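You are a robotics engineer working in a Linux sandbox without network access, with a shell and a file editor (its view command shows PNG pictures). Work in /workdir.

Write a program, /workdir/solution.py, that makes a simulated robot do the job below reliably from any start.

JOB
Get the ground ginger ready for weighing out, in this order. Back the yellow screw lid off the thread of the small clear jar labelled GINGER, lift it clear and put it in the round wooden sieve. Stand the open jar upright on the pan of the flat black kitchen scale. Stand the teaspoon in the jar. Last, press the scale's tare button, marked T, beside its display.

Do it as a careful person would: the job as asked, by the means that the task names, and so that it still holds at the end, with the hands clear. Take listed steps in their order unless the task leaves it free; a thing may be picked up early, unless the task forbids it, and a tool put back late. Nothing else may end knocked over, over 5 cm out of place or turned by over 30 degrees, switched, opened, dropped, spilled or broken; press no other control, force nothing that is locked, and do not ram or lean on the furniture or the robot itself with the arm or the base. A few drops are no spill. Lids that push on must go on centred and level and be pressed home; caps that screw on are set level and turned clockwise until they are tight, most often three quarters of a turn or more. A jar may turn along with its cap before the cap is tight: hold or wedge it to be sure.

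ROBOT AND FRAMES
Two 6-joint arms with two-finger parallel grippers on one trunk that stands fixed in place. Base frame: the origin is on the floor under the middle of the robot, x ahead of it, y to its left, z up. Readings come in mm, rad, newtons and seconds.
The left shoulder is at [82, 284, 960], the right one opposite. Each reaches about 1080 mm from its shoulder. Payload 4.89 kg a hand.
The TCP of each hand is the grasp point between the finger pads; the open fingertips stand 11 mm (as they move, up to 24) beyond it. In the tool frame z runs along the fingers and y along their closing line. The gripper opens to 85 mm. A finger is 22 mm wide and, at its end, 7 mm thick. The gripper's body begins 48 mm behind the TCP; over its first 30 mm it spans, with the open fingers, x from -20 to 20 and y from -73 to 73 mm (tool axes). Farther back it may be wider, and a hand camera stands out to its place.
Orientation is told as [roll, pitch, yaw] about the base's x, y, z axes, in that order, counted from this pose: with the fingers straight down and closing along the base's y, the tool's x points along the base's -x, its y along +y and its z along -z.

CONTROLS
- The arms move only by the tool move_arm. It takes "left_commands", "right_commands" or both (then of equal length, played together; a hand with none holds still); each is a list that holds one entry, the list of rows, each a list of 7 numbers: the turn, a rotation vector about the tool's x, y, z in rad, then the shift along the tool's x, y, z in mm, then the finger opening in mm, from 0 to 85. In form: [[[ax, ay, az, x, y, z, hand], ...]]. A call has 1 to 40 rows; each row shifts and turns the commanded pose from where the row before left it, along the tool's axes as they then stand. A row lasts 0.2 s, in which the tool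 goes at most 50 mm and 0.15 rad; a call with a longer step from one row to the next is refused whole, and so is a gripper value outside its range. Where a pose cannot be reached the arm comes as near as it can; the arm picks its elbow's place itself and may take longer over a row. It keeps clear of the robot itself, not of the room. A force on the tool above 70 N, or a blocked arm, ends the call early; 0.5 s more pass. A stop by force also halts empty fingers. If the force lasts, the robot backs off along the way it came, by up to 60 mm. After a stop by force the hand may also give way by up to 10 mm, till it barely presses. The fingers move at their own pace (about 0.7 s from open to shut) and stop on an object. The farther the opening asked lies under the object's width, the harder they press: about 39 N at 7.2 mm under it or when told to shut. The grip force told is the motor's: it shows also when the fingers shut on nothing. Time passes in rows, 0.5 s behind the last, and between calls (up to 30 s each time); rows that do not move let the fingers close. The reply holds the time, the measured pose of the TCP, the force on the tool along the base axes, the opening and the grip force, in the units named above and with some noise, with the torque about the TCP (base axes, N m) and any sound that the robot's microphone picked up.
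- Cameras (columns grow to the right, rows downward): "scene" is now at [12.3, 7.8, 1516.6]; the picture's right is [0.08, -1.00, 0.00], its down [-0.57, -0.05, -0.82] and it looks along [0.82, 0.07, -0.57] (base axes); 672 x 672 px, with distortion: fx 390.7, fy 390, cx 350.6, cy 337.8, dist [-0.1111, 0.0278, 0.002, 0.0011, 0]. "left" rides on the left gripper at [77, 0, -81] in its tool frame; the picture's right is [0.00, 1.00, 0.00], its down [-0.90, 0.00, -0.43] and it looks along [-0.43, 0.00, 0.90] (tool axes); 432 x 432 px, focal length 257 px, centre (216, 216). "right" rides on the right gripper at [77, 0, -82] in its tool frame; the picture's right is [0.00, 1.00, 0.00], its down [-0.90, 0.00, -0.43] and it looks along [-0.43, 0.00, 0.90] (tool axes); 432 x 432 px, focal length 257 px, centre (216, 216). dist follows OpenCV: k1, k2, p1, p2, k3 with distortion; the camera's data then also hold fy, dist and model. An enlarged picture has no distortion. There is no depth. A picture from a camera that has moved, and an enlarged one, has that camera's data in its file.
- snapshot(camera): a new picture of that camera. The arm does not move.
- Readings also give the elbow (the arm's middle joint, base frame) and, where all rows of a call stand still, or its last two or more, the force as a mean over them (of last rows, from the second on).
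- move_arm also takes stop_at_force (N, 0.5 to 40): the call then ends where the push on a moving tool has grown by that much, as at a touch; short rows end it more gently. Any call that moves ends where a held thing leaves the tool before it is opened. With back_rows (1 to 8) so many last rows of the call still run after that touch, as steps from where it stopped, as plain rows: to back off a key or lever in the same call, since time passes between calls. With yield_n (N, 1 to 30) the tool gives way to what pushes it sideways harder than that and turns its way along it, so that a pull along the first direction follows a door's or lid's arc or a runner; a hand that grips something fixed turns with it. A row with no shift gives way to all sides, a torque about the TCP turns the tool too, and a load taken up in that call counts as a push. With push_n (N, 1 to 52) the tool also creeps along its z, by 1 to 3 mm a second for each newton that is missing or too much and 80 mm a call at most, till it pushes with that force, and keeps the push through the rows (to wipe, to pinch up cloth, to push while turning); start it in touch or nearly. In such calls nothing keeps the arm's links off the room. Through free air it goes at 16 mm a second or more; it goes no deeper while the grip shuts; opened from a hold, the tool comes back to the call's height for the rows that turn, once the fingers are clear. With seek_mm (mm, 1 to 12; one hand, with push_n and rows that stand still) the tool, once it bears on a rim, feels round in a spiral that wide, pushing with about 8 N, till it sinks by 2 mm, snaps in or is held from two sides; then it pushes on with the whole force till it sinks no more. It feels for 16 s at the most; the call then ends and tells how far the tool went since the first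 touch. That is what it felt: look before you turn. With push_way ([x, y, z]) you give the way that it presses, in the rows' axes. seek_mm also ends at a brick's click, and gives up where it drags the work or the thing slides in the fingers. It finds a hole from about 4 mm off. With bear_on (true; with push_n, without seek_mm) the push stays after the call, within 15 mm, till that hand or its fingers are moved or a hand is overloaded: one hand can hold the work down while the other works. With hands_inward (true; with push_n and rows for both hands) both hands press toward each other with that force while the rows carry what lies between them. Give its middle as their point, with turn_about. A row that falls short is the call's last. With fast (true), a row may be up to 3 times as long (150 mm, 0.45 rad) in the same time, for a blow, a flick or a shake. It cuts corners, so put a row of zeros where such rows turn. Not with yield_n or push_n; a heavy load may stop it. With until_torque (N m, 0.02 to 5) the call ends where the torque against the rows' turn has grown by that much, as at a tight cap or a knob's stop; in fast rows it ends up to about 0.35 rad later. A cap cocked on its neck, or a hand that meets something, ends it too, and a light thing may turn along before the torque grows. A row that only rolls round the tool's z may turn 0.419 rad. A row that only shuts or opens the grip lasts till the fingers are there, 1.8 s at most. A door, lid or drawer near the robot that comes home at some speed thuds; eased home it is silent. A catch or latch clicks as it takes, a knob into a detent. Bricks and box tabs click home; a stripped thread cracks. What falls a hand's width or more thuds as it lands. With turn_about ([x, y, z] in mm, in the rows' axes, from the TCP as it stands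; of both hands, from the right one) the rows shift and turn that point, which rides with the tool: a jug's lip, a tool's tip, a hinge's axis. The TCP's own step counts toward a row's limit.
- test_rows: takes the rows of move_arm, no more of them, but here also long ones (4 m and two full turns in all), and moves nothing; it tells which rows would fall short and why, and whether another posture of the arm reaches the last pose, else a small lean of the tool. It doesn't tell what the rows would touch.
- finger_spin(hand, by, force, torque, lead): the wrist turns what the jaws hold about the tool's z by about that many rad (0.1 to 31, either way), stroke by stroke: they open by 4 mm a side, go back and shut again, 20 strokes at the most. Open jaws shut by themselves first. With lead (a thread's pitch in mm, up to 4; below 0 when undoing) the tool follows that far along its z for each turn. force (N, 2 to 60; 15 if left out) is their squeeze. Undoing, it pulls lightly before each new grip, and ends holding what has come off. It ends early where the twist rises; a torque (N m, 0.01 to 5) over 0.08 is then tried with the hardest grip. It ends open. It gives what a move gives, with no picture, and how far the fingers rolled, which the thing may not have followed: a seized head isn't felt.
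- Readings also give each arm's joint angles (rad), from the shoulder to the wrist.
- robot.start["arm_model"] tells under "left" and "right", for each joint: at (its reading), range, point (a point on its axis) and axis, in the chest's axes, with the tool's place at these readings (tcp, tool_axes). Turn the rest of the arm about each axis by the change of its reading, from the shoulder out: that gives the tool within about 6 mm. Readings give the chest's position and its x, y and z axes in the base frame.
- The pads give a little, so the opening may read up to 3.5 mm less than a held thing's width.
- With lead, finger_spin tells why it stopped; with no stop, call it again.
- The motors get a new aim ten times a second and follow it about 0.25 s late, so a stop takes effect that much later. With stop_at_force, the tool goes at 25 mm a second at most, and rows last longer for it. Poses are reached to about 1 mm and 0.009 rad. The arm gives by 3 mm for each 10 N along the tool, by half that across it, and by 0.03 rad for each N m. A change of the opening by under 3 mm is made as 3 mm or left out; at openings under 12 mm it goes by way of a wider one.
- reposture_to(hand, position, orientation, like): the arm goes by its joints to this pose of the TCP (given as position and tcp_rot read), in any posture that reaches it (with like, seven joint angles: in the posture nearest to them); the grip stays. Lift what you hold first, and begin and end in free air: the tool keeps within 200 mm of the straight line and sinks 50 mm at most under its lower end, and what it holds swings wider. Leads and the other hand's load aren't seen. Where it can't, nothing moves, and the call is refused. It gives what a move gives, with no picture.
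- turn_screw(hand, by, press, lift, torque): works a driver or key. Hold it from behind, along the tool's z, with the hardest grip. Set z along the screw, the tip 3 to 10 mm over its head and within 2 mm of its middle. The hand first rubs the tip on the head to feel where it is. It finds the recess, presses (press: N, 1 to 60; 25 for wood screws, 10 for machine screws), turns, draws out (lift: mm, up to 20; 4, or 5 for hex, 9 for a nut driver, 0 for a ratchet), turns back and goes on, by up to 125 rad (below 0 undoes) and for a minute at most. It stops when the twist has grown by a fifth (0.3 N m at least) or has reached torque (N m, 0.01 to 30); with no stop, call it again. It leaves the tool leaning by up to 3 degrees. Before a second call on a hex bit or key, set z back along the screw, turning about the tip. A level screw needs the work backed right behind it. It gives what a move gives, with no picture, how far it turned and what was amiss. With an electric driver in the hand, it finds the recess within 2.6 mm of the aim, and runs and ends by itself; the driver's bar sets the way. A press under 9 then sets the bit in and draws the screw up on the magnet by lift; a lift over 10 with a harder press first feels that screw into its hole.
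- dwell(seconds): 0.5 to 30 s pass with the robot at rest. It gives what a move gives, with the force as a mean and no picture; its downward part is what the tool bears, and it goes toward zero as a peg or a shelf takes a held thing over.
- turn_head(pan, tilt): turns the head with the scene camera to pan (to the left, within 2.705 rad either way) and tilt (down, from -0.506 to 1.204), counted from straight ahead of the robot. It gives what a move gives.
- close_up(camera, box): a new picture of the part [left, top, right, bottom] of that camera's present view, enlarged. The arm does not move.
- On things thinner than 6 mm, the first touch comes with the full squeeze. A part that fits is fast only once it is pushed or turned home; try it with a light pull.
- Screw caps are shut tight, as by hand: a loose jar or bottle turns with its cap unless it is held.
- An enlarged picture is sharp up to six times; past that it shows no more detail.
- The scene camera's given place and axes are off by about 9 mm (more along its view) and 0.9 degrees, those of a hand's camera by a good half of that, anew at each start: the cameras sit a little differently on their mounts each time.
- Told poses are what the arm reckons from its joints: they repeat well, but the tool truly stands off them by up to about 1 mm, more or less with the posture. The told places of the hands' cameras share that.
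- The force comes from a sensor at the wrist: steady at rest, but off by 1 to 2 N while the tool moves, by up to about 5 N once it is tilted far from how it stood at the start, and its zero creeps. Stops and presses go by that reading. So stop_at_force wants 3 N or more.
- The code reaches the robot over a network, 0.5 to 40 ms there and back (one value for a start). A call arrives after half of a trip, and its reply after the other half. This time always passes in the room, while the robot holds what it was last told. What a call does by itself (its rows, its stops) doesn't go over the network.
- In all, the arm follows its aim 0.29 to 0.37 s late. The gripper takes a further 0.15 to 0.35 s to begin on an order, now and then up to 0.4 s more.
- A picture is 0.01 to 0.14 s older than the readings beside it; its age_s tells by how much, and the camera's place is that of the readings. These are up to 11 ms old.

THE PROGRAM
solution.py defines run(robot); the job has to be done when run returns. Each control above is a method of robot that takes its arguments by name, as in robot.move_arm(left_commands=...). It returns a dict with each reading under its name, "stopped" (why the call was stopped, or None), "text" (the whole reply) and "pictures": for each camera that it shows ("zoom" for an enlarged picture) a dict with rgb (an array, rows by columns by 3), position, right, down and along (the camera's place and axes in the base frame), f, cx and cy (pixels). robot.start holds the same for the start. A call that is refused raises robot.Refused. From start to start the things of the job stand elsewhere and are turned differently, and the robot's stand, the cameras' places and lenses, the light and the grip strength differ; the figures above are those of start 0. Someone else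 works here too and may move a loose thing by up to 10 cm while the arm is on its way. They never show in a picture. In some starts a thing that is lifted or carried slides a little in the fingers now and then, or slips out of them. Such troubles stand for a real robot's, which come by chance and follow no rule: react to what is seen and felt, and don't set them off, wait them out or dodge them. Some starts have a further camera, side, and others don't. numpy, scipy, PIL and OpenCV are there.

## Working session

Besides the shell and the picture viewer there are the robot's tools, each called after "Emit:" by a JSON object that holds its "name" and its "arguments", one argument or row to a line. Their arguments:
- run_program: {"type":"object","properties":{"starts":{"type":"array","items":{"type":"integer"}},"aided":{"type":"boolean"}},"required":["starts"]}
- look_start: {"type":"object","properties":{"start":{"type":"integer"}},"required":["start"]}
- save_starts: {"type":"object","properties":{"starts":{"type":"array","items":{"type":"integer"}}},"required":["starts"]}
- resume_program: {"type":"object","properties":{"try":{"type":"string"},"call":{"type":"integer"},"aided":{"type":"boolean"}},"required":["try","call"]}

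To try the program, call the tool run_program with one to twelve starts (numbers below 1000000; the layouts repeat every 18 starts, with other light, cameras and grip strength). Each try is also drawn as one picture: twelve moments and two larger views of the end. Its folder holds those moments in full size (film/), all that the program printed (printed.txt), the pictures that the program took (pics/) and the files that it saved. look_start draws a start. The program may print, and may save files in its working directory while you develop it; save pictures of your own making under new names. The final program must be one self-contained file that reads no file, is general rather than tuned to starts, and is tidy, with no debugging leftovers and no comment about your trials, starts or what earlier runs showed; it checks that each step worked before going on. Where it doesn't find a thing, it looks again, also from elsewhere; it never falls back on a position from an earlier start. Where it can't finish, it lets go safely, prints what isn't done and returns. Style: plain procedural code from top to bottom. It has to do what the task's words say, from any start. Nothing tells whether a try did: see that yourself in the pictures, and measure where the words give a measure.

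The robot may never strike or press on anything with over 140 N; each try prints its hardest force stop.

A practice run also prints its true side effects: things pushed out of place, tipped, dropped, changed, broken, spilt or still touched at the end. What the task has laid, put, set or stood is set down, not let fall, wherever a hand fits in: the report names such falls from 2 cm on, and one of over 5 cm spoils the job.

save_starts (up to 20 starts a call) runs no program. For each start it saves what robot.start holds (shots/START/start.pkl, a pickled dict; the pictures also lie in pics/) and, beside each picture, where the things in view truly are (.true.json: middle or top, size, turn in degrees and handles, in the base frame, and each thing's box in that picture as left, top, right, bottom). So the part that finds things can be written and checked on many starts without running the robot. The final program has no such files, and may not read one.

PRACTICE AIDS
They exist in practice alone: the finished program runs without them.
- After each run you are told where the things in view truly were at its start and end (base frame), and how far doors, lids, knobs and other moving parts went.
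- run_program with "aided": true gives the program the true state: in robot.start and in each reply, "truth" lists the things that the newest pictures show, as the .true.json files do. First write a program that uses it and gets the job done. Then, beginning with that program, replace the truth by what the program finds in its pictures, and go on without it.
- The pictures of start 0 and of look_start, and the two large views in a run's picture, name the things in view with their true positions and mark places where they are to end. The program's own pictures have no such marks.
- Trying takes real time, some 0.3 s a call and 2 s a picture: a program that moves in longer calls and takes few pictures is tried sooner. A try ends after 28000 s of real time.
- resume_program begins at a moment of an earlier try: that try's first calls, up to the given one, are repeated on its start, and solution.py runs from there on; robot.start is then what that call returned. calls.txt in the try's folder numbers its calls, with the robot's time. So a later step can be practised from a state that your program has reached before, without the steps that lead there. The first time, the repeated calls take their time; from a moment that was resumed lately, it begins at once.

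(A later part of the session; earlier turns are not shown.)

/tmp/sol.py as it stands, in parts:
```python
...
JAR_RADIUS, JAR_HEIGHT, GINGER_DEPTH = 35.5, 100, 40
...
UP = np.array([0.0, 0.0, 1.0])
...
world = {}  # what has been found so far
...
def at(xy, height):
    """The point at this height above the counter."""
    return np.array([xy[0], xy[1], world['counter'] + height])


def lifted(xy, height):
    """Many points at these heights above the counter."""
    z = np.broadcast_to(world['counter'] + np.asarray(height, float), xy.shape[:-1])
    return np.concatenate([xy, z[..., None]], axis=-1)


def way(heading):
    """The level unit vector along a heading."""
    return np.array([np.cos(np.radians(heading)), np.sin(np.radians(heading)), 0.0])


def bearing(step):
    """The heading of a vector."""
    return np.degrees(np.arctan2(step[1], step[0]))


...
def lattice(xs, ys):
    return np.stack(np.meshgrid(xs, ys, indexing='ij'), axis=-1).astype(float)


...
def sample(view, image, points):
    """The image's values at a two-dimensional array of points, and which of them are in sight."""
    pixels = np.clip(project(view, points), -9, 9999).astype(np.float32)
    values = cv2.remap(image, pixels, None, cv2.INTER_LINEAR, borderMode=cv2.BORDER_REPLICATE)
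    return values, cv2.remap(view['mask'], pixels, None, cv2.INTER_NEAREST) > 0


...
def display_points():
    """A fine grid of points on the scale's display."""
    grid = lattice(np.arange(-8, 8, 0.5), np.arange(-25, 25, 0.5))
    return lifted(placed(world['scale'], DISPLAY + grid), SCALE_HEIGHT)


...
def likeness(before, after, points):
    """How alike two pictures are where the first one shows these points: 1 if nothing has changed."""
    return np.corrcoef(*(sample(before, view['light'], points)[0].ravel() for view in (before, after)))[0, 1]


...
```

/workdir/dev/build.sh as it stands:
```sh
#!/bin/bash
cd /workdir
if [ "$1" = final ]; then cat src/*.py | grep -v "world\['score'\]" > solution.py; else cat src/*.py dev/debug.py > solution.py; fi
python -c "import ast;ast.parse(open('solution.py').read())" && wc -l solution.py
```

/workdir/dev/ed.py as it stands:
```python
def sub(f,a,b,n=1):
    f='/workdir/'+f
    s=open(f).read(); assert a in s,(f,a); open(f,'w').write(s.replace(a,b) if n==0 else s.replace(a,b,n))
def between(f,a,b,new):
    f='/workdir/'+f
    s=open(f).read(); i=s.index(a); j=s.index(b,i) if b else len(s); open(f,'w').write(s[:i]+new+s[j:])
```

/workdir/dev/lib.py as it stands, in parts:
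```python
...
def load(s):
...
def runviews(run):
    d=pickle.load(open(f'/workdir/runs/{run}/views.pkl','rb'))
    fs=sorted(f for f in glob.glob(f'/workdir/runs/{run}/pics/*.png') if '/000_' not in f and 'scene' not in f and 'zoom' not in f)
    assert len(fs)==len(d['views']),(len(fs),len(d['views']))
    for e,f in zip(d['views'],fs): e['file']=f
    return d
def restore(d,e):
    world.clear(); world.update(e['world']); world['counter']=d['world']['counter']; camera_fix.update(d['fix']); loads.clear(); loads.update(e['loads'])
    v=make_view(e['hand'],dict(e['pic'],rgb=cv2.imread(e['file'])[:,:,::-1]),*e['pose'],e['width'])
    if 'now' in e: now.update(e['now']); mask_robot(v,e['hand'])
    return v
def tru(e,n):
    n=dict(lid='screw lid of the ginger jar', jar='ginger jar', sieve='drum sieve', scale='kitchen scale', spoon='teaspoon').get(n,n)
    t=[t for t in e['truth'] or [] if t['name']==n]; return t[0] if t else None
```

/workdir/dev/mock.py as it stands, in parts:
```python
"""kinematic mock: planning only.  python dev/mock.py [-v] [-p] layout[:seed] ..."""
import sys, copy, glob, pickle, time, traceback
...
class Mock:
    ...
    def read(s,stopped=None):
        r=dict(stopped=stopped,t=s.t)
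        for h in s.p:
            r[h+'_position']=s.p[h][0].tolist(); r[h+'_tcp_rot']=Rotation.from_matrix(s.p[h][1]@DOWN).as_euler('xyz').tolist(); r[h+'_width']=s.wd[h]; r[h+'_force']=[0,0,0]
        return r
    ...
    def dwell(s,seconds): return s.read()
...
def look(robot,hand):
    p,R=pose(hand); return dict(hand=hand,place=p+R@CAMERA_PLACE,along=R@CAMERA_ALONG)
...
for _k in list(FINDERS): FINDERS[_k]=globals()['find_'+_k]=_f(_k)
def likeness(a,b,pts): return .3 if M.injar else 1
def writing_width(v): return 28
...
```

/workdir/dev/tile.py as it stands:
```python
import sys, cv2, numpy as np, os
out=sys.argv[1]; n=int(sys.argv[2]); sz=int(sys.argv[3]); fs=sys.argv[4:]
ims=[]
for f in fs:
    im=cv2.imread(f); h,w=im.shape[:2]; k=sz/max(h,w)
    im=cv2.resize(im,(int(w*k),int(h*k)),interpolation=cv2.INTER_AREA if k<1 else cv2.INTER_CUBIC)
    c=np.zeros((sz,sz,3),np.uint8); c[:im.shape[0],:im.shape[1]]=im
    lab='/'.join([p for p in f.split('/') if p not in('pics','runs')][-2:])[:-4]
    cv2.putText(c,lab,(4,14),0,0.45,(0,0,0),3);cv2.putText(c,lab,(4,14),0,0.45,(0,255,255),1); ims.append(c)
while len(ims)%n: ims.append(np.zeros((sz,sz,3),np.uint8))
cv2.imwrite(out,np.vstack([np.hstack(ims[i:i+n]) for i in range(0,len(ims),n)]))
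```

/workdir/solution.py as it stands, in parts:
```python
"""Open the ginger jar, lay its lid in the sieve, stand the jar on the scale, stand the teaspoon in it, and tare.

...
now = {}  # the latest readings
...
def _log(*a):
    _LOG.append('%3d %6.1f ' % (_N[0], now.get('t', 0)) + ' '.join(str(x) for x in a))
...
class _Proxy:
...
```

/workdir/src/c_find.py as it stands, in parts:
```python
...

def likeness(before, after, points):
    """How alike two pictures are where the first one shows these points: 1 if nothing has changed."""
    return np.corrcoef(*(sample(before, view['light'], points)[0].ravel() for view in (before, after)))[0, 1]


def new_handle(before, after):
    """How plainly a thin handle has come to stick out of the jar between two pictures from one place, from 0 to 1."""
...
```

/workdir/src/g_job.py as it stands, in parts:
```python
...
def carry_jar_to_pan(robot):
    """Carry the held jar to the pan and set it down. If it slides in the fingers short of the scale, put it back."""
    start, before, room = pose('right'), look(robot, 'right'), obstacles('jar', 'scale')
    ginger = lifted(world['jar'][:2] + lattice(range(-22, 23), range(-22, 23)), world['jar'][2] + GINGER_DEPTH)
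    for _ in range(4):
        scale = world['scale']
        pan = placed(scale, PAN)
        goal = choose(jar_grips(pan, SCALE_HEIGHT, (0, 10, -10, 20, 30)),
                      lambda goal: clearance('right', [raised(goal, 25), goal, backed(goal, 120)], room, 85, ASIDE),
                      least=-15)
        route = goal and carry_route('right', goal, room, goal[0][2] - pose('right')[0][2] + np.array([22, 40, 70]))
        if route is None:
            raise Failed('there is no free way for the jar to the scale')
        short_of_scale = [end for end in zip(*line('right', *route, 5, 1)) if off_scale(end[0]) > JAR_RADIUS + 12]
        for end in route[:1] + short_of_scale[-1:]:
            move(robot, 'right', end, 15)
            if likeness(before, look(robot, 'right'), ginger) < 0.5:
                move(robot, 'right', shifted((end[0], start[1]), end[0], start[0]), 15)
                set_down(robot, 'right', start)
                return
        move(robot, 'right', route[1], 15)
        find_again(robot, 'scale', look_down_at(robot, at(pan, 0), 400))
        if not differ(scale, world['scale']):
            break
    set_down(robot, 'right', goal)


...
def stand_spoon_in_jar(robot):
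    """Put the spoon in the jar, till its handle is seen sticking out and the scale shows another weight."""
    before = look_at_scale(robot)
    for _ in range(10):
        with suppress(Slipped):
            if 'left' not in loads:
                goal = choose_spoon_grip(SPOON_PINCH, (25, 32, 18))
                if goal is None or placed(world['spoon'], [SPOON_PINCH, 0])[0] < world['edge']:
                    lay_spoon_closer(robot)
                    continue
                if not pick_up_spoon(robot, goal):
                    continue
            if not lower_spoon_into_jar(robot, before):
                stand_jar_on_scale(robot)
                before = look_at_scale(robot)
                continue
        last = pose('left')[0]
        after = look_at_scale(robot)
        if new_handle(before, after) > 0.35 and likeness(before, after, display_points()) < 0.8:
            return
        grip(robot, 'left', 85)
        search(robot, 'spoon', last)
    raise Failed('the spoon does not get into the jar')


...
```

View /workdir/runs/019_start57/film.png

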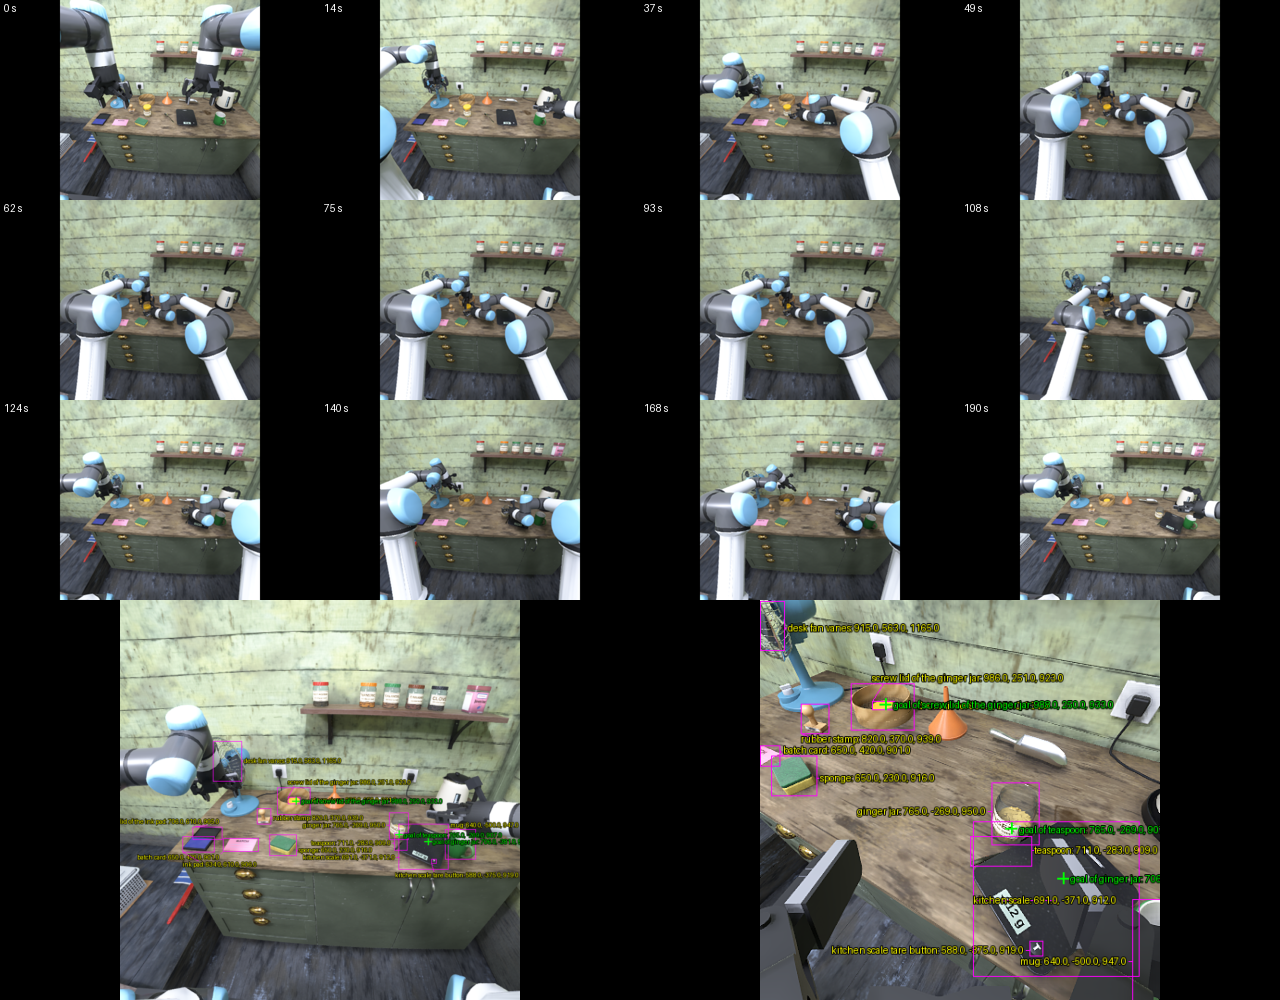

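```bash
cd /workdir && cat > dev/t18.py <<'EOF'
import sys; sys.path.insert(0,'dev')
exec(open('dev/lib.py').read())
fs=[]
for f in sorted(glob.glob('runs/01[6-9]_*/views.pkl')):
    run=f.split('/')[1]; d=runviews(run); V=d['views']
    R=[e for e in V if e['hand']=='right' and e['where'].startswith('carry_jar')]
    o=[]
    for e in R:
        t=tru(e,'jar')
        if t: o.append('%s t%s'%(np.round(np.array(t['centre'])-e['pose'][0]),t.get('tilt')))
    print(run,' | '.join(o))
    if run in ('019_start57','019_start56','017_start42','016_start8'): fs+=[e['file'] for e in R[:3]]
open('/tmp/ims.txt','w').write(' '.join(fs))
EOF
python dev/t18.py;  python dev/tile.py dev/t.png 6 300 $(cat /tmp/ims.txt)
```

```text
016_start8 
017_start19 [ 1.  0. -2.] t0 | [ 0.  1. -2.] t0 | [ 0.  0. -2.] t0
017_start36 [ 2.  0. -3.] t0 | [ 2.  0. -3.] t0 | [ 2.  0. -3.] t0
017_start37 [ 0. -1. -2.] t0 | [ 0. -1. -2.] t0 | [ 0. -0. -2.] t0
017_start38 [ 1. -0. -2.] t0 | [ 1.  0. -2.] t0 | [-0.  1. -2.] t0
017_start39 [-0. -1. -2.] t1 | [-0. -1. -2.] t1 | [-1. -1. -2.] t1
017_start40 [ 1.  1. -3.] t0 | [ 0.  0. -3.] t0 | [ 1.  0. -3.] t0
017_start41 [-1. -1. -2.] t1 | [-1. -0. -2.] t1 | [-1. -1. -2.] t1
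017_start42 [-2. -0. -3.] t1 | [ -3.  -2. -31.] t0 | [-0. -1. -3.] t0 | [-0. -1. -3.] t0 | [-1. -0. -3.] t0
017_start45 [-2. -1. -1.] t0 | [-2. -1. -1.] t0 | [-2. -1. -1.] t1
017_start8 [-0.  0. -1.] t0 | [ 0.  0. -1.] t0 | [-0. -0. -1.] t1
018_start43 [-1. -1. -2.] t0 | [-1. -1. -2.] t0 | [-1. -1. -2.] t0
018_start44 [-0.  1. -3.] t0 | [-0.  1. -3.] t0 | [ 0.  0. -3.] t1
018_start46 [ 0.  1. -2.] t0 | [ 0.  0. -1.] t0 | [-0.  0. -2.] t0
018_start47 [ 2.  2. -2.] t1 | [ 3.  2. -2.] t1 | [ 3.  1. -2.] t0
018_start48 [-2. -1. -2.] t0 | [-2. -1. -1.] t0 | [-1. -1. -2.] t0
018_start49 [ 1.  1. -3.] t0 | [ 1.  1. -3.] t0 | [ 2.  1. -3.] t0
018_start50 [ 0. -0. -3.] t1 | [ 1. -0. -3.] t1 | [ 0. -0. -3.] t0
018_start51 [ 2.  1. -2.] t1 | [ 2. -0. -2.] t1 | [ 2. -0. -2.] t0
018_start52 [-0. -1. -2.] t0 | [ 0. -1. -2.] t0 | [-0. -1. -1.] t1
018_start53 [ 0.  2. -1.] t1 | [ 0.  1. -1.] t1 | [-0.  2. -2.] t0
018_start54 [ 2. -1. -5.] t1 | [ 2. -1. -6.] t1 | [ 2. -1. -6.] t0
018_start55 [ 1.  0. -3.] t0 | [ 1. -1. -4.] t0 | [ 1. -1. -3.] t0
019_start56 [ 2.  1. -1.] t1 | [ 2.  1. -1.] t0 | [-0.  0. -2.] t3
019_start57 [-1. -1. -3.] t0 | [  3.   4. -35.] t15 | [  4.   2. -36.] t15 | [  4.   2. -35.] t15
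019_start58 [-4. -1. -0.] t1 | [-4. -1.  0.] t1 | [-4. -1. -0.] t1
019_start59 [-1. -0. -2.] t0 | [-1. -0. -2.] t0 | [-1. -0. -2.] t0
019_start60 [ 1.  1. -3.] t0 | [ 1.  1. -2.] t0 | [ 1.  1. -3.] t0
019_start61 [ 1.  1. -3.] t0 | [ 1.  1. -3.] t0 | [ 2.  0. -3.] t0
019_start62 [-1.  0. -2.] t0 | [-1.  1. -2.] t0 | [-0.  1. -2.] t1
019_start63 [ 1.  1. -2.] t0 | [ 1.  1. -2.] t0 | [ 2.  0. -2.] t0
019_start64 [-1. -1. -2.] t0 | [-1. -1. -1.] t0 | [-1. -1. -1.] t0
019_start65 [-1. -1. -2.] t0 | [-0. -0. -1.] t0 | [ 0. -1. -2.] t0
019_start66 [ 1.  0. -3.] t0 | [ 2.  0. -2.] t0 | [ 1.  1. -2.] t0
019_start67 [ 3.  0. -2.] t0 | [ 3.  0. -3.] t0 | [ 2.  1. -3.] t0
```

View /workdir/dev/t.png

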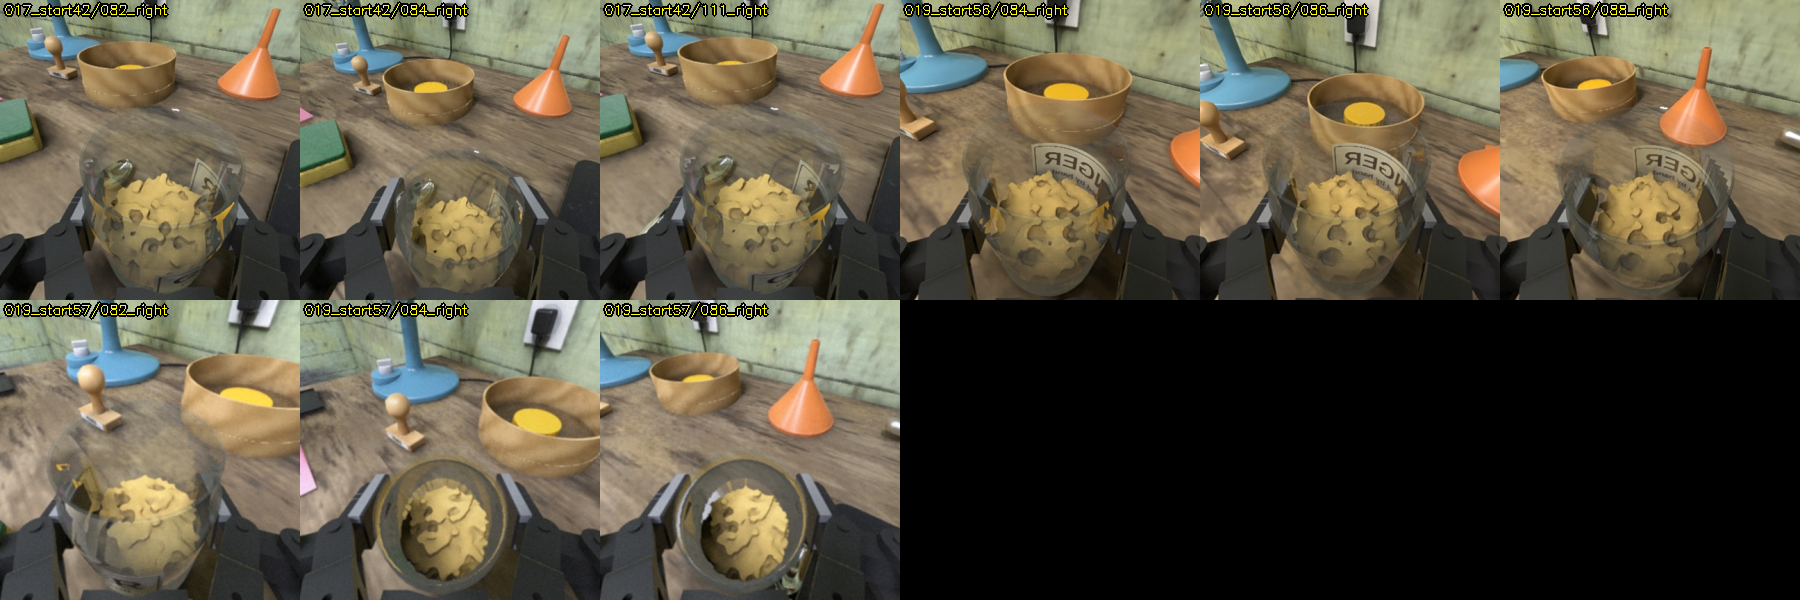

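```bash
cd /workdir && cat > dev/t19.py <<'EOF'
import sys; sys.path.insert(0,'dev')
exec(open('dev/lib.py').read())
def lk(before, after, points, slack=0, s=3):
    a, b = (sample(before, view['light'], points)[0] for view in (before, after))
    a, b = (x - cv2.GaussianBlur(x, (0, 0), s) for x in (a, b))
    return cv2.matchTemplate(b, a[slack:len(a)-slack, slack:a.shape[1]-slack], cv2.TM_CCOEFF_NORMED).max()
for f in sorted(glob.glob('runs/01[5-9]_*/views.pkl')):
    run=f.split('/')[1]
    try: d=runviews(run)
    except AssertionError: continue
    V=d['views']
    R=[e for e in V if e['hand']=='right' and e['where'].startswith('carry_jar')]
    if len(R)<2: continue
    vs=[restore(d,e) for e in R]; restore(d,R[0])
    g=lifted(world['jar'][:2] + lattice(range(-27, 28), range(-27, 28)), world['jar'][2] + GINGER_DEPTH)
    o=' | '.join(' '.join('%.2f'%lk(vs[0],v,g,*a) for v in vs[1:3]) for a in ((6,3),(6,2),(6,5),(8,3)))
    R=[e for e in V if e['hand']=='right' and 'spoon' in e['where']]
    if len(R)>2:
        vs=[restore(d,e) for e in (R[0],R[-2],R[-1])]
        foot=at(world['jar'],world['jar'][2]+22); across = np.outer(np.arange(-50, 51, 2), way(bearing(foot - vs[0]['place']) + 90))
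        P=foot + across[:, None] + np.outer(np.arange(-22, 40, 2), UP)
        o+='   jar %.2f  disp same %.2f changed %.2f (%.2f)'%(lk(vs[0],vs[1],P),lk(vs[0],vs[1],display_points()),lk(vs[0],vs[2],display_points()),likeness(vs[0],vs[2],display_points()))
    print(run,o)
EOF
OMP_NUM_THREADS=1 python dev/t19.py; grep -n "spoon\|handle" runs/019_start61/debug.txt | cut -c1-200 | tail -42
```

```text
017_start19 0.93 0.90 | 0.91 0.89 | 0.94 0.91 | 0.94 0.91   jar 0.99  disp same 0.99 changed 0.12 (0.31)
017_start36 0.98 0.95 | 0.98 0.93 | 0.99 0.96 | 0.98 0.95   jar 0.94  disp same 0.99 changed -0.05 (0.12)
017_start37 0.97 0.97 | 0.96 0.96 | 0.97 0.97 | 0.98 0.97   jar 0.98  disp same 0.98 changed 0.15 (0.34)
017_start38 0.95 0.93 | 0.94 0.92 | 0.95 0.94 | 0.95 0.94   jar 0.99  disp same 1.00 changed 0.05 (0.23)
017_start39 0.93 0.88 | 0.93 0.86 | 0.93 0.89 | 0.94 0.89   jar 0.98  disp same 0.99 changed -0.11 (0.13)
017_start40 0.96 0.96 | 0.95 0.94 | 0.97 0.97 | 0.97 0.96   jar 0.98  disp same 1.00 changed 0.05 (0.31)
017_start41 0.93 0.93 | 0.92 0.92 | 0.95 0.94 | 0.93 0.93   jar 0.98  disp same 0.99 changed -0.04 (0.21)
017_start42 0.13 0.51 | 0.11 0.41 | 0.14 0.61 | 0.25 0.54   jar 0.98  disp same 1.00 changed 0.07 (0.25)
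017_start45 0.96 0.95 | 0.95 0.94 | 0.96 0.96 | 0.96 0.95   jar 0.98  disp same 0.99 changed -0.02 (0.21)
017_start8 0.95 0.84 | 0.94 0.80 | 0.96 0.86 | 0.95 0.84   jar 0.97  disp same 0.99 changed 0.01 (0.21)
018_start43 0.98 0.96 | 0.97 0.95 | 0.98 0.97 | 0.98 0.96   jar 0.97  disp same 1.00 changed 0.01 (0.26)
018_start44 0.98 0.93 | 0.98 0.91 | 0.99 0.94 | 0.98 0.93   jar 0.96  disp same 0.89 changed 0.05 (0.34)
018_start46 0.97 0.95 | 0.96 0.93 | 0.98 0.96 | 0.97 0.96   jar 0.96  disp same 0.97 changed -0.04 (0.15)
018_start47 0.97 0.93 | 0.96 0.92 | 0.97 0.94 | 0.95 0.90   jar 0.97  disp same 1.00 changed 0.02 (0.16)
018_start48 0.98 0.96 | 0.97 0.95 | 0.98 0.97 | 0.98 0.96   jar 0.98  disp same 1.00 changed -0.07 (0.21)
018_start49 0.96 0.96 | 0.95 0.96 | 0.96 0.97 | 0.96 0.97   jar 0.97  disp same 0.99 changed 0.04 (0.26)
018_start50 0.94 0.89 | 0.93 0.88 | 0.94 0.91 | 0.94 0.90   jar 0.98  disp same 0.99 changed -0.02 (0.08)
018_start51 0.92 0.89 | 0.89 0.86 | 0.94 0.92 | 0.92 0.91   jar 0.98  disp same 1.00 changed 0.11 (0.33)
018_start52 0.96 0.87 | 0.95 0.85 | 0.96 0.89 | 0.97 0.88   jar 0.96  disp same 0.99 changed -0.03 (0.23)
018_start53 0.96 0.96 | 0.95 0.95 | 0.97 0.96 | 0.97 0.97   jar 0.96  disp same 0.95 changed -0.02 (0.28)
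018_start54 0.95 0.86 | 0.94 0.82 | 0.96 0.89 | 0.96 0.86   jar 0.95  disp same 1.00 changed -0.03 (0.07)
018_start55 0.93 0.90 | 0.91 0.88 | 0.94 0.91 | 0.94 0.92   jar 0.98  disp same 0.99 changed 0.09 (0.25)
019_start56 0.95 0.85 | 0.94 0.82 | 0.96 0.85 | 0.96 0.87   jar 0.96  disp same 0.99 changed 0.06 (0.20)
019_start57 0.32 0.37 | 0.28 0.33 | 0.29 0.36 | 0.37 0.42
019_start58 0.94 0.96 | 0.93 0.94 | 0.95 0.97 | 0.95 0.96   jar 0.96  disp same 0.96 changed 0.05 (0.32)
019_start59 0.95 0.90 | 0.93 0.87 | 0.96 0.92 | 0.96 0.90   jar 0.97  disp same 0.99 changed 0.04 (0.31)
019_start60 0.97 0.97 | 0.96 0.96 | 0.98 0.98 | 0.97 0.97   jar 0.97  disp same 1.00 changed 0.14 (0.35)
019_start61 0.97 0.96 | 0.95 0.94 | 0.97 0.97 | 0.96 0.96   jar 0.96  disp same 0.98 changed -0.01 (0.28)
019_start62 0.97 0.85 | 0.96 0.81 | 0.97 0.88 | 0.97 0.84   jar 0.98  disp same 1.00 changed 0.09 (0.29)
019_start63 0.95 0.96 | 0.94 0.95 | 0.95 0.95 | 0.93 0.94   jar 0.98  disp same 0.99 changed 0.12 (0.26)
019_start64 0.96 0.94 | 0.95 0.92 | 0.97 0.95 | 0.96 0.94   jar 0.97  disp same 0.99 changed -0.01 (0.18)
019_start65 0.95 0.93 | 0.94 0.91 | 0.95 0.93 | 0.93 0.90   jar 0.98  disp same 1.00 changed -0.02 (0.12)
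019_start66 0.97 0.97 | 0.96 0.96 | 0.98 0.97 | 0.97 0.97   jar 0.97  disp same 0.99 changed 0.07 (0.20)
019_start67 0.97 0.97 | 0.96 0.96 | 0.97 0.97 | 0.97 0.97   jar 0.97  disp same 0.99 changed 0.11 (0.30)
12: 15   20.7    find spoon left [861.6 101.2 175. ] 0.74 0.63 true [858.0, 101.0, 907.0] tilt 0 err 3.6
109:100  178.3    choose choose_spoon_grip<stand_spoon_in_jar none n 9 last -inf max -inf
110:101  178.3 L send<grip<pick_up_spoon [ 559.2  379.2 1201.5] F [ 1.2  0.9 -0.2] w 30.0 
113:103  184.9    find spoon left [860.8  99.7 175.5] 0.87 0.84 true [858.0, 101.0, 907.0] tilt 0 err 3.1
115:105  187.4    find spoon left [860.8  99.9 175.3] 0.95 0.93 true [858.0, 101.0, 907.0] tilt 0 err 3.1
117:107  189.8    find spoon left [860.7  99.8 175.1] 0.93 0.89 true [858.0, 101.0, 907.0] tilt 0 err 2.9
119:109  192.1    find spoon left [860.7  99.7 174.9] 0.91 0.85 true [858.0, 101.0, 907.0] tilt 0 err 3.0
120:110  192.1 L send<move<pick_up_spoon [856.4 100.  924. ] F [0.  1.2 1.6] w 30.0 stopped in row 9 (left hand): the force on the tool changed by as much as was asked; the commanded pose now li
121:111  195.1 L send<grip<pick_up_spoon [856.2 100.  924.3] F [0.1 0.8 2.3] w 6.5 
122:112  196.5 L send<move<pick_up_spoon [856.2 100.  963.1] F [ 0.3  0.8 -0.7] w 6.5 
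128:118  208.0    find spoon left [666.7 160.   96. ] 0.91 0.85 true [668.0, 161.0, 907.0] tilt 0 err 1.6
130:120  210.6    find spoon left [666.1 162.4  95.8] 0.90 0.83 true [668.0, 161.0, 907.0] tilt 0 err 2.3
132:122  213.0    find spoon left [666.  162.4  95.5] 0.89 0.81 true [668.0, 161.0, 907.0] tilt 0 err 2.5
134:124  215.2    find spoon left [666.8 161.7  96.5] 0.86 0.77 true [668.0, 161.0, 907.0] tilt 0 err 1.4
135:125  215.2 L send<move<pick_up_spoon [670.  137.5 926.3] F [0.  0.4 1.7] w 30.0 stopped in row 8 (left hand): the force on the tool changed by as much as was asked; the commanded pose now li
136:126  218.3 L send<grip<pick_up_spoon [670.  137.3 926.9] F [1.  0.7 2.6] w 7.2 
137:127  219.5 L send<move<pick_up_spoon [669.7 137.3 965.8] F [-0.1  0.6  0.6] w 0.0 stopped in row 4 (left hand): the held thing left the tool; the commanded pose is now the measured one
140:129  223.5    handle 0.31
141:130  223.5 L send<grip<stand_spoon_in_jar [ 560.1  380.  1200.7] F [1.  0.2 0.6] w 84.7 
145:132  228.2    find spoon left [665.9 157.6  95.5] 0.86 0.78 true [667.0, 158.0, 907.0] tilt 0 err 1.2
146:133  228.2 L send<grip<pick_up_spoon [ 639.9  123.4 1133.1] F [0.8 1.2 0.6] w 30.4 
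148:135  234.0    find spoon left [666.  157.8  95.3] 0.91 0.85 true [667.0, 158.0, 907.0] tilt 0 err 1.1
150:137  236.6    find spoon left [665.4 157.2  95.6] 0.91 0.85 true [667.0, 158.0, 907.0] tilt 0 err 1.8
152:139  238.9    find spoon left [665.1 157.6  95.8] 0.90 0.84 true [667.0, 158.0, 907.0] tilt 0 err 2.0
154:141  241.2    find spoon left [665.6 159.1  94.6] 0.84 0.75 true [667.0, 158.0, 907.0] tilt 0 err 1.8
155:142  241.2 L send<move<pick_up_spoon [668.2 134.5 926.1] F [-0.5  0.7  2.2] w 30.4 stopped in row 9 (left hand): the force on the tool changed by as much as was asked; the commanded pose now li
156:143  244.1 L send<grip<pick_up_spoon [668.  134.2 926.9] F [0.1 0.1 3.4] w 7.2 
157:144  245.6 L send<move<pick_up_spoon [667.7 134.3 966.4] F [-0.4 -0.1  0.4] w 7.2 
158:144  247.0    choose free_route<travel<lower_spoon_into_jar  n 2 last 26 max 26
162:148  251.7 L send<move<lower_spoon_into_jar [ 804.9  -39.7 1035.2] F [ 1.2 -0.4  2.2] w 7.2 
167:152  264.8    handle 0.92
```

```bash
cd /workdir && python - <<'EOF'
import sys; sys.path.insert(0,'dev')
from ed import sub, between
sub('src/c_find.py','''def likeness(before, after, points):
    """How alike two pictures are where the first one shows these points: 1 if nothing has changed."""
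    return np.corrcoef(*(sample(before, view['light'], points)[0].ravel() for view in (before, after)))[0, 1]
''','''def likeness(before, after, points, slack=0):
    """How alike two pictures' fine detail is where the first shows a grid of points: 1 if nothing has changed.

    The detail may have shifted by as many steps of the grid as the slack tells.
    """
    patches = (sample(before, view['light'], points)[0] for view in (before, after))
    old, new = (patch - cv2.GaussianBlur(patch, (0, 0), 3) for patch in patches)
    rows, columns = old.shape
    return cv2.matchTemplate(new, old[slack:rows - slack, slack:columns - slack], cv2.TM_CCOEFF_NORMED).max()
''')
sub('src/g_job.py',"lattice(range(-22, 23), range(-22, 23))","lattice(range(-27, 28), range(-27, 28))")
sub('src/g_job.py',"if likeness(before, look(robot, 'right'), ginger) < 0.5:","if likeness(before, look(robot, 'right'), ginger, 6) < 0.65:")
sub('src/g_job.py',"new_handle(before, after) > 0.35 and likeness(before, after, display_points()) < 0.8","new_handle(before, after) > 0.38 and likeness(before, after, display_points()) < 0.6")
sub('dev/mock.py',"def likeness(a,b,pts):","def likeness(a,b,pts,s=0):")
EOF
sed -n '/choose_spoon_grip\|pick_up_spoon/,$p' runs/019_start62/debug.txt | cut -c1-200 | head -36; sed -n '/pick_up_spoon/,$p' runs/017_start19/debug.txt | cut -c1-200 | head -16
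```

```text
100  166.5 L send<grip<pick_up_spoon [ 560.3  380.8 1200.1] F [ 0.4 -0.5  0.2] w 30.4 
100  168.1    choose free_route<travel<close_in  n 11 last 13 max 13
101  168.1 L send<move<travel [ 762.9  151.1 1008.3] F [ 1.  -0.8 -0.4] w 30.4 
102  175.8    find spoon left [770.   91.  275.3] 0.87 0.84 true [768.0, 91.0, 907.0] tilt 0 err 2.0
103  175.8 L send<move<close_in [765.6 138.5 980.6] F [ 1.2 -0.9 -0.2] w 30.4 
104  178.6    find spoon left [769.2  91.8 275.1] 0.91 0.91 true [768.0, 91.0, 907.0] tilt 0 err 1.4
105  178.6 L send<move<close_in [765.4 129.8 956.9] F [ 1.3 -0.5 -0.2] w 30.4 
106  180.9    find spoon left [832.8  99.8 282.4] 0.88 0.88 true [836.0, 96.0, 907.0] tilt 12 err 4.9
107  180.9 L send<move<close_in [ 763.   152.7 1006.8] F [ 1.1 -0.9 -1.4] w 30.4 
108  182.8    find spoon left [861.3  99.1 282.4] 0.80 0.73 true [861.0, 97.0, 907.0] tilt 18 err 2.1
109  182.8 L send<move<travel [ 847.7  158.6 1007.8] F [ 0.8 -1.3 -1. ] w 30.4 
110  184.6    find spoon left [861.6  96.5 282.1] 0.81 0.73 true [861.0, 97.0, 907.0] tilt 18 err 0.8
111  184.6 L send<move<close_in [851.6 144.6 979.8] F [ 1.2 -0.7  0. ] w 30.4 
112  187.1    find spoon left [861.   98.3 281.4] 0.83 0.77 true [861.0, 97.0, 907.0] tilt 18 err 1.3
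113  187.1 L send<move<close_in [852.6 134.7 957.6] F [ 1.2 -0.6 -0.3] w 30.4 
114  189.3    find spoon left [860.9  98.5 281.5] 0.86 0.84 true [861.0, 97.0, 907.0] tilt 18 err 1.5
115  189.3 L send<move<close_in [855.9 126.1 936.3] F [ 1.5 -0.5 -0.7] w 30.4 
116  191.5    find spoon left [860.7  97.8 281.8] 0.89 0.88 true [861.0, 97.0, 907.0] tilt 18 err 0.8
117  191.5 L send<move<pick_up_spoon [855.2 121.4 926.2] F [ 1.  -0.8  0.2] w 29.9 stopped in row 9 (left hand): the force on the tool changed by as much as was asked; the commanded pose now li
118  194.6 L send<grip<pick_up_spoon [855.3 121.4 926.7] F [ 2.  -0.3  1.1] w 7.5 
119  196.0 L send<move<pick_up_spoon [855.4 120.7 966. ] F [ 1.5 -0.6 -1.4] w 7.5 
119  197.4    choose free_route<travel<lower_spoon_into_jar  n 4 last 36 max 36
120  197.4 L send<move<travel [ 855.6  120.8 1098.9] F [ 1.3 -0.6 -1.5] w 7.5 
121  198.8 L send<move<travel [ 753.2  -89.1 1148.4] F [ 1.2 -2.9 -0.4] w 7.5 
122  203.6    likeness 0.99
123  203.6 L send<move<lower_spoon_into_jar [ 753.3  -89.6 1034.8] F [ 1.2 -3.4  0. ] w 7.5 
124  208.8 L send<grip<let_go [ 753.3  -89.6 1034.7] F [ 1.2 -3.3  0. ] w 23.9 
125  210.0 L send<move<let_go [ 680.5  -36.1 1077. ] F [ 1.6 -3.6 -0.6] w 23.9 
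125  211.8    choose free_route<travel<rest  n 11 last 13 max 13
126  211.8 L send<move<travel [ 558.7  379.1 1201.4] F [ 0.5 -0.3  0.1] w 23.9 
127  216.3    handle 0.56
127  216.3    likeness 0.29
128  216.3 R send<grip<press_tare [ 520.6 -289.1 1201.2] F [-0.8 -1.2  1.3] w 0.0 
129  218.3 R send<move<travel [ 599.9 -181.8 1034.6] F [-0.3 -0.6  0.7] w 0.0 
130  220.3    find scale right [750.7 -98.9   0.1] 0.73 2.00 true [750.0, -100.0, 909.0] tilt 0 err 1.3
131  220.3 R send<move<press_tare [ 659.3 -156.5  957.6] F [-0.7 -0.3  1.2] w 0.0 
 81  133.1 L send<grip<pick_up_spoon [ 737.5  -60.1 1153. ] F [-0.3 -0.2 -0.4] w 29.7 
 82  135.4 L send<move<travel [ 698.7  186.6 1007.5] F [-0.4  1.8  0.7] w 29.7 
 83  142.3    find spoon left [672.1 129.7 244.2] 0.89 0.85 true [671.0, 130.0, 907.0] tilt 0 err 1.1
 84  142.3 L send<move<close_in [692.7 173.2 980.4] F [0.1 1.4 0.5] w 29.7 
 85  144.9    find spoon left [604.2  90.8 239.1] 0.82 0.73 true [602.0, 89.0, 907.0] tilt 18 err 2.8
 86  144.9 L send<move<close_in [ 697.8  184.5 1007.8] F [-0.6  0.9 -0.1] w 29.7 
 87  146.6    find spoon left [603.8  90.3 239.4] 0.83 0.75 true [602.0, 89.0, 907.0] tilt 18 err 2.2
 88  146.6 L send<move<travel [ 634.4  143.2 1007.3] F [ 0.   1.2 -0.2] w 29.7 
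 89  148.4    find spoon left [603.1  89.5 237.3] 0.85 0.80 true [602.0, 89.0, 907.0] tilt 18 err 1.2
 90  148.4 L send<move<close_in [627.9 131.8 980.9] F [-0.5  1.2  0.7] w 29.7 
 91  150.9    find spoon left [603.1  90.  238.2] 0.88 0.84 true [602.0, 89.0, 907.0] tilt 18 err 1.5
 92  150.9 L send<move<close_in [622.4 121.8 958.2] F [0.  1.2 1.1] w 29.7 
 93  153.2    find spoon left [602.9  90.5 239. ] 0.89 0.85 true [602.0, 89.0, 907.0] tilt 18 err 1.8
 94  153.2 L send<move<close_in [616.5 114.8 937.1] F [ 0.1  1.2 -0.1] w 29.7 
 95  155.4    find spoon left [604.1  90.6 237.3] 0.87 0.82 true [602.0, 89.0, 907.0] tilt 18 err 2.6
 96  155.4 L send<move<pick_up_spoon [617.1 111.  925.9] F [-0.1  0.8  1. ] w 29.7 stopped in row 9 (left hand): the force on the tool changed by as much as was asked; the commanded pose now li
```

```bash
cd /workdir && cat > dev/inject.py <<'EOF'

# ===== fault injection for development
import os as _os
_PLAN = {
 100: ('drop', 'lay_lid_in_sieve', 0, 1.0), 101: ('drop', 'lower_lid_into_sieve', 0, 0.45), 102: ('drop', 'lower_lid_into_sieve', 0, 0.25),
 103: ('drop', 'lower_spoon_into_jar', -1, 0.7), 104: ('drop', 'carry_jar_to_pan', 1, 0.6), 105: ('drop', 'lower_spoon_into_jar', -1, 0.88),
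 106: ('belief', 'lid', (60, -60)), 107: ('belief', 'sieve', (-60, 70)), 108: ('belief', 'scale', (50, -70)), 109: ('drop', 'lower_lid_into_sieve', 0, 0.65),
}
def _stack():
    f, n = _sys._getframe(1), []
    while f: n.append(f.f_code.co_name); f = f.f_back
    return n
_KEY = None
def _key(robot):
    j = [t for t in robot.start['truth'] if t['name'] == 'ginger jar'][0]['centre']
    return _JARS.get((round(j[0]), round(j[1])))
_JARS = #JARS#
_seen = [0]
def _inject(s, **kw):
    h = 'left' if 'left_commands' in kw else 'right'; rows = kw[h + '_commands'][0]; plan = _KEY
    if plan and plan[0] == 'drop' and h in loads and _seen[0] < 99 and plan[1] in _stack():
        far = np.linalg.norm(np.sum(np.array(rows)[:, 3:6], axis=0)) > 100 and len(rows) > 3
        if _seen[0] == plan[2] or plan[2] < 0 and far and abs(np.sum(np.array(rows)[:, :3])) > 0.2:
            _seen[0] = 99; n = max(1, round(len(rows) * plan[3]))
            s._r.move_arm(**{h + '_commands': [rows[:n]]})
            s._r.move_arm(**{h + '_commands': [[[0] * 6 + [min(85, now[h + '_width'] + 14)]]]})
            if h == 'left': r = s._r.move_arm(**{h + '_commands': [[[0] * 6 + [0]]]})
            else: r = dict(s._r.dwell(seconds=0.5), right_width=60)
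            _log('INJECTED drop', np.array(r[h + '_position']))
            return dict(r, stopped='the held thing left the tool')
        _seen[0] += 1
    return s._r.move_arm(**kw)
_old_init = _Proxy.__init__
class _Faulty:
    def __init__(s, robot): s._r = robot; s.start = robot.start; s.Refused = robot.Refused
    def move_arm(s, **kw): return _inject(s, **kw)
    def __getattr__(s, n): return getattr(s._r, n)
_survey, _run2 = survey, run
def survey(robot):
    _survey(robot)
    if _KEY and _KEY[0] == 'belief': world[_KEY[1]][:2] += _KEY[2]
def run(robot):
    global _KEY
    _KEY = _PLAN.get(_key(robot)); print('inject', _KEY)
    _run2(_Faulty(robot))
EOF
cat > dev/build_inject.py <<'EOF'
import pickle,glob,json,sys,subprocess
J={}
for s in map(int,sys.argv[1:]):
    T=json.load(open(glob.glob(f'/workdir/shots/{s%18}/pics/*scene.true.json')[0]))
    T=T if isinstance(T,list) else T.get('things',T)
    j=[t for t in T if t['name']=='ginger jar'][0]['centre']; J[(round(j[0]),round(j[1]))]=s
print(J)
subprocess.run('/workdir/dev/build.sh')
open('/workdir/solution.py','a').write(open('/workdir/dev/inject.py').read().replace('#JARS#',repr(J)))
EOF
python dev/build_inject.py 100 101 102 103 104 105 106 107 108 109
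```

```text
1424 solution.py
{(838, 72): 100, (681, 94): 101, (870, 86): 102, (780, 99): 103, (761, 161): 104, (776, 303): 105, (762, 198): 106, (816, 138): 107, (836, 183): 108, (800, 111): 109}
```

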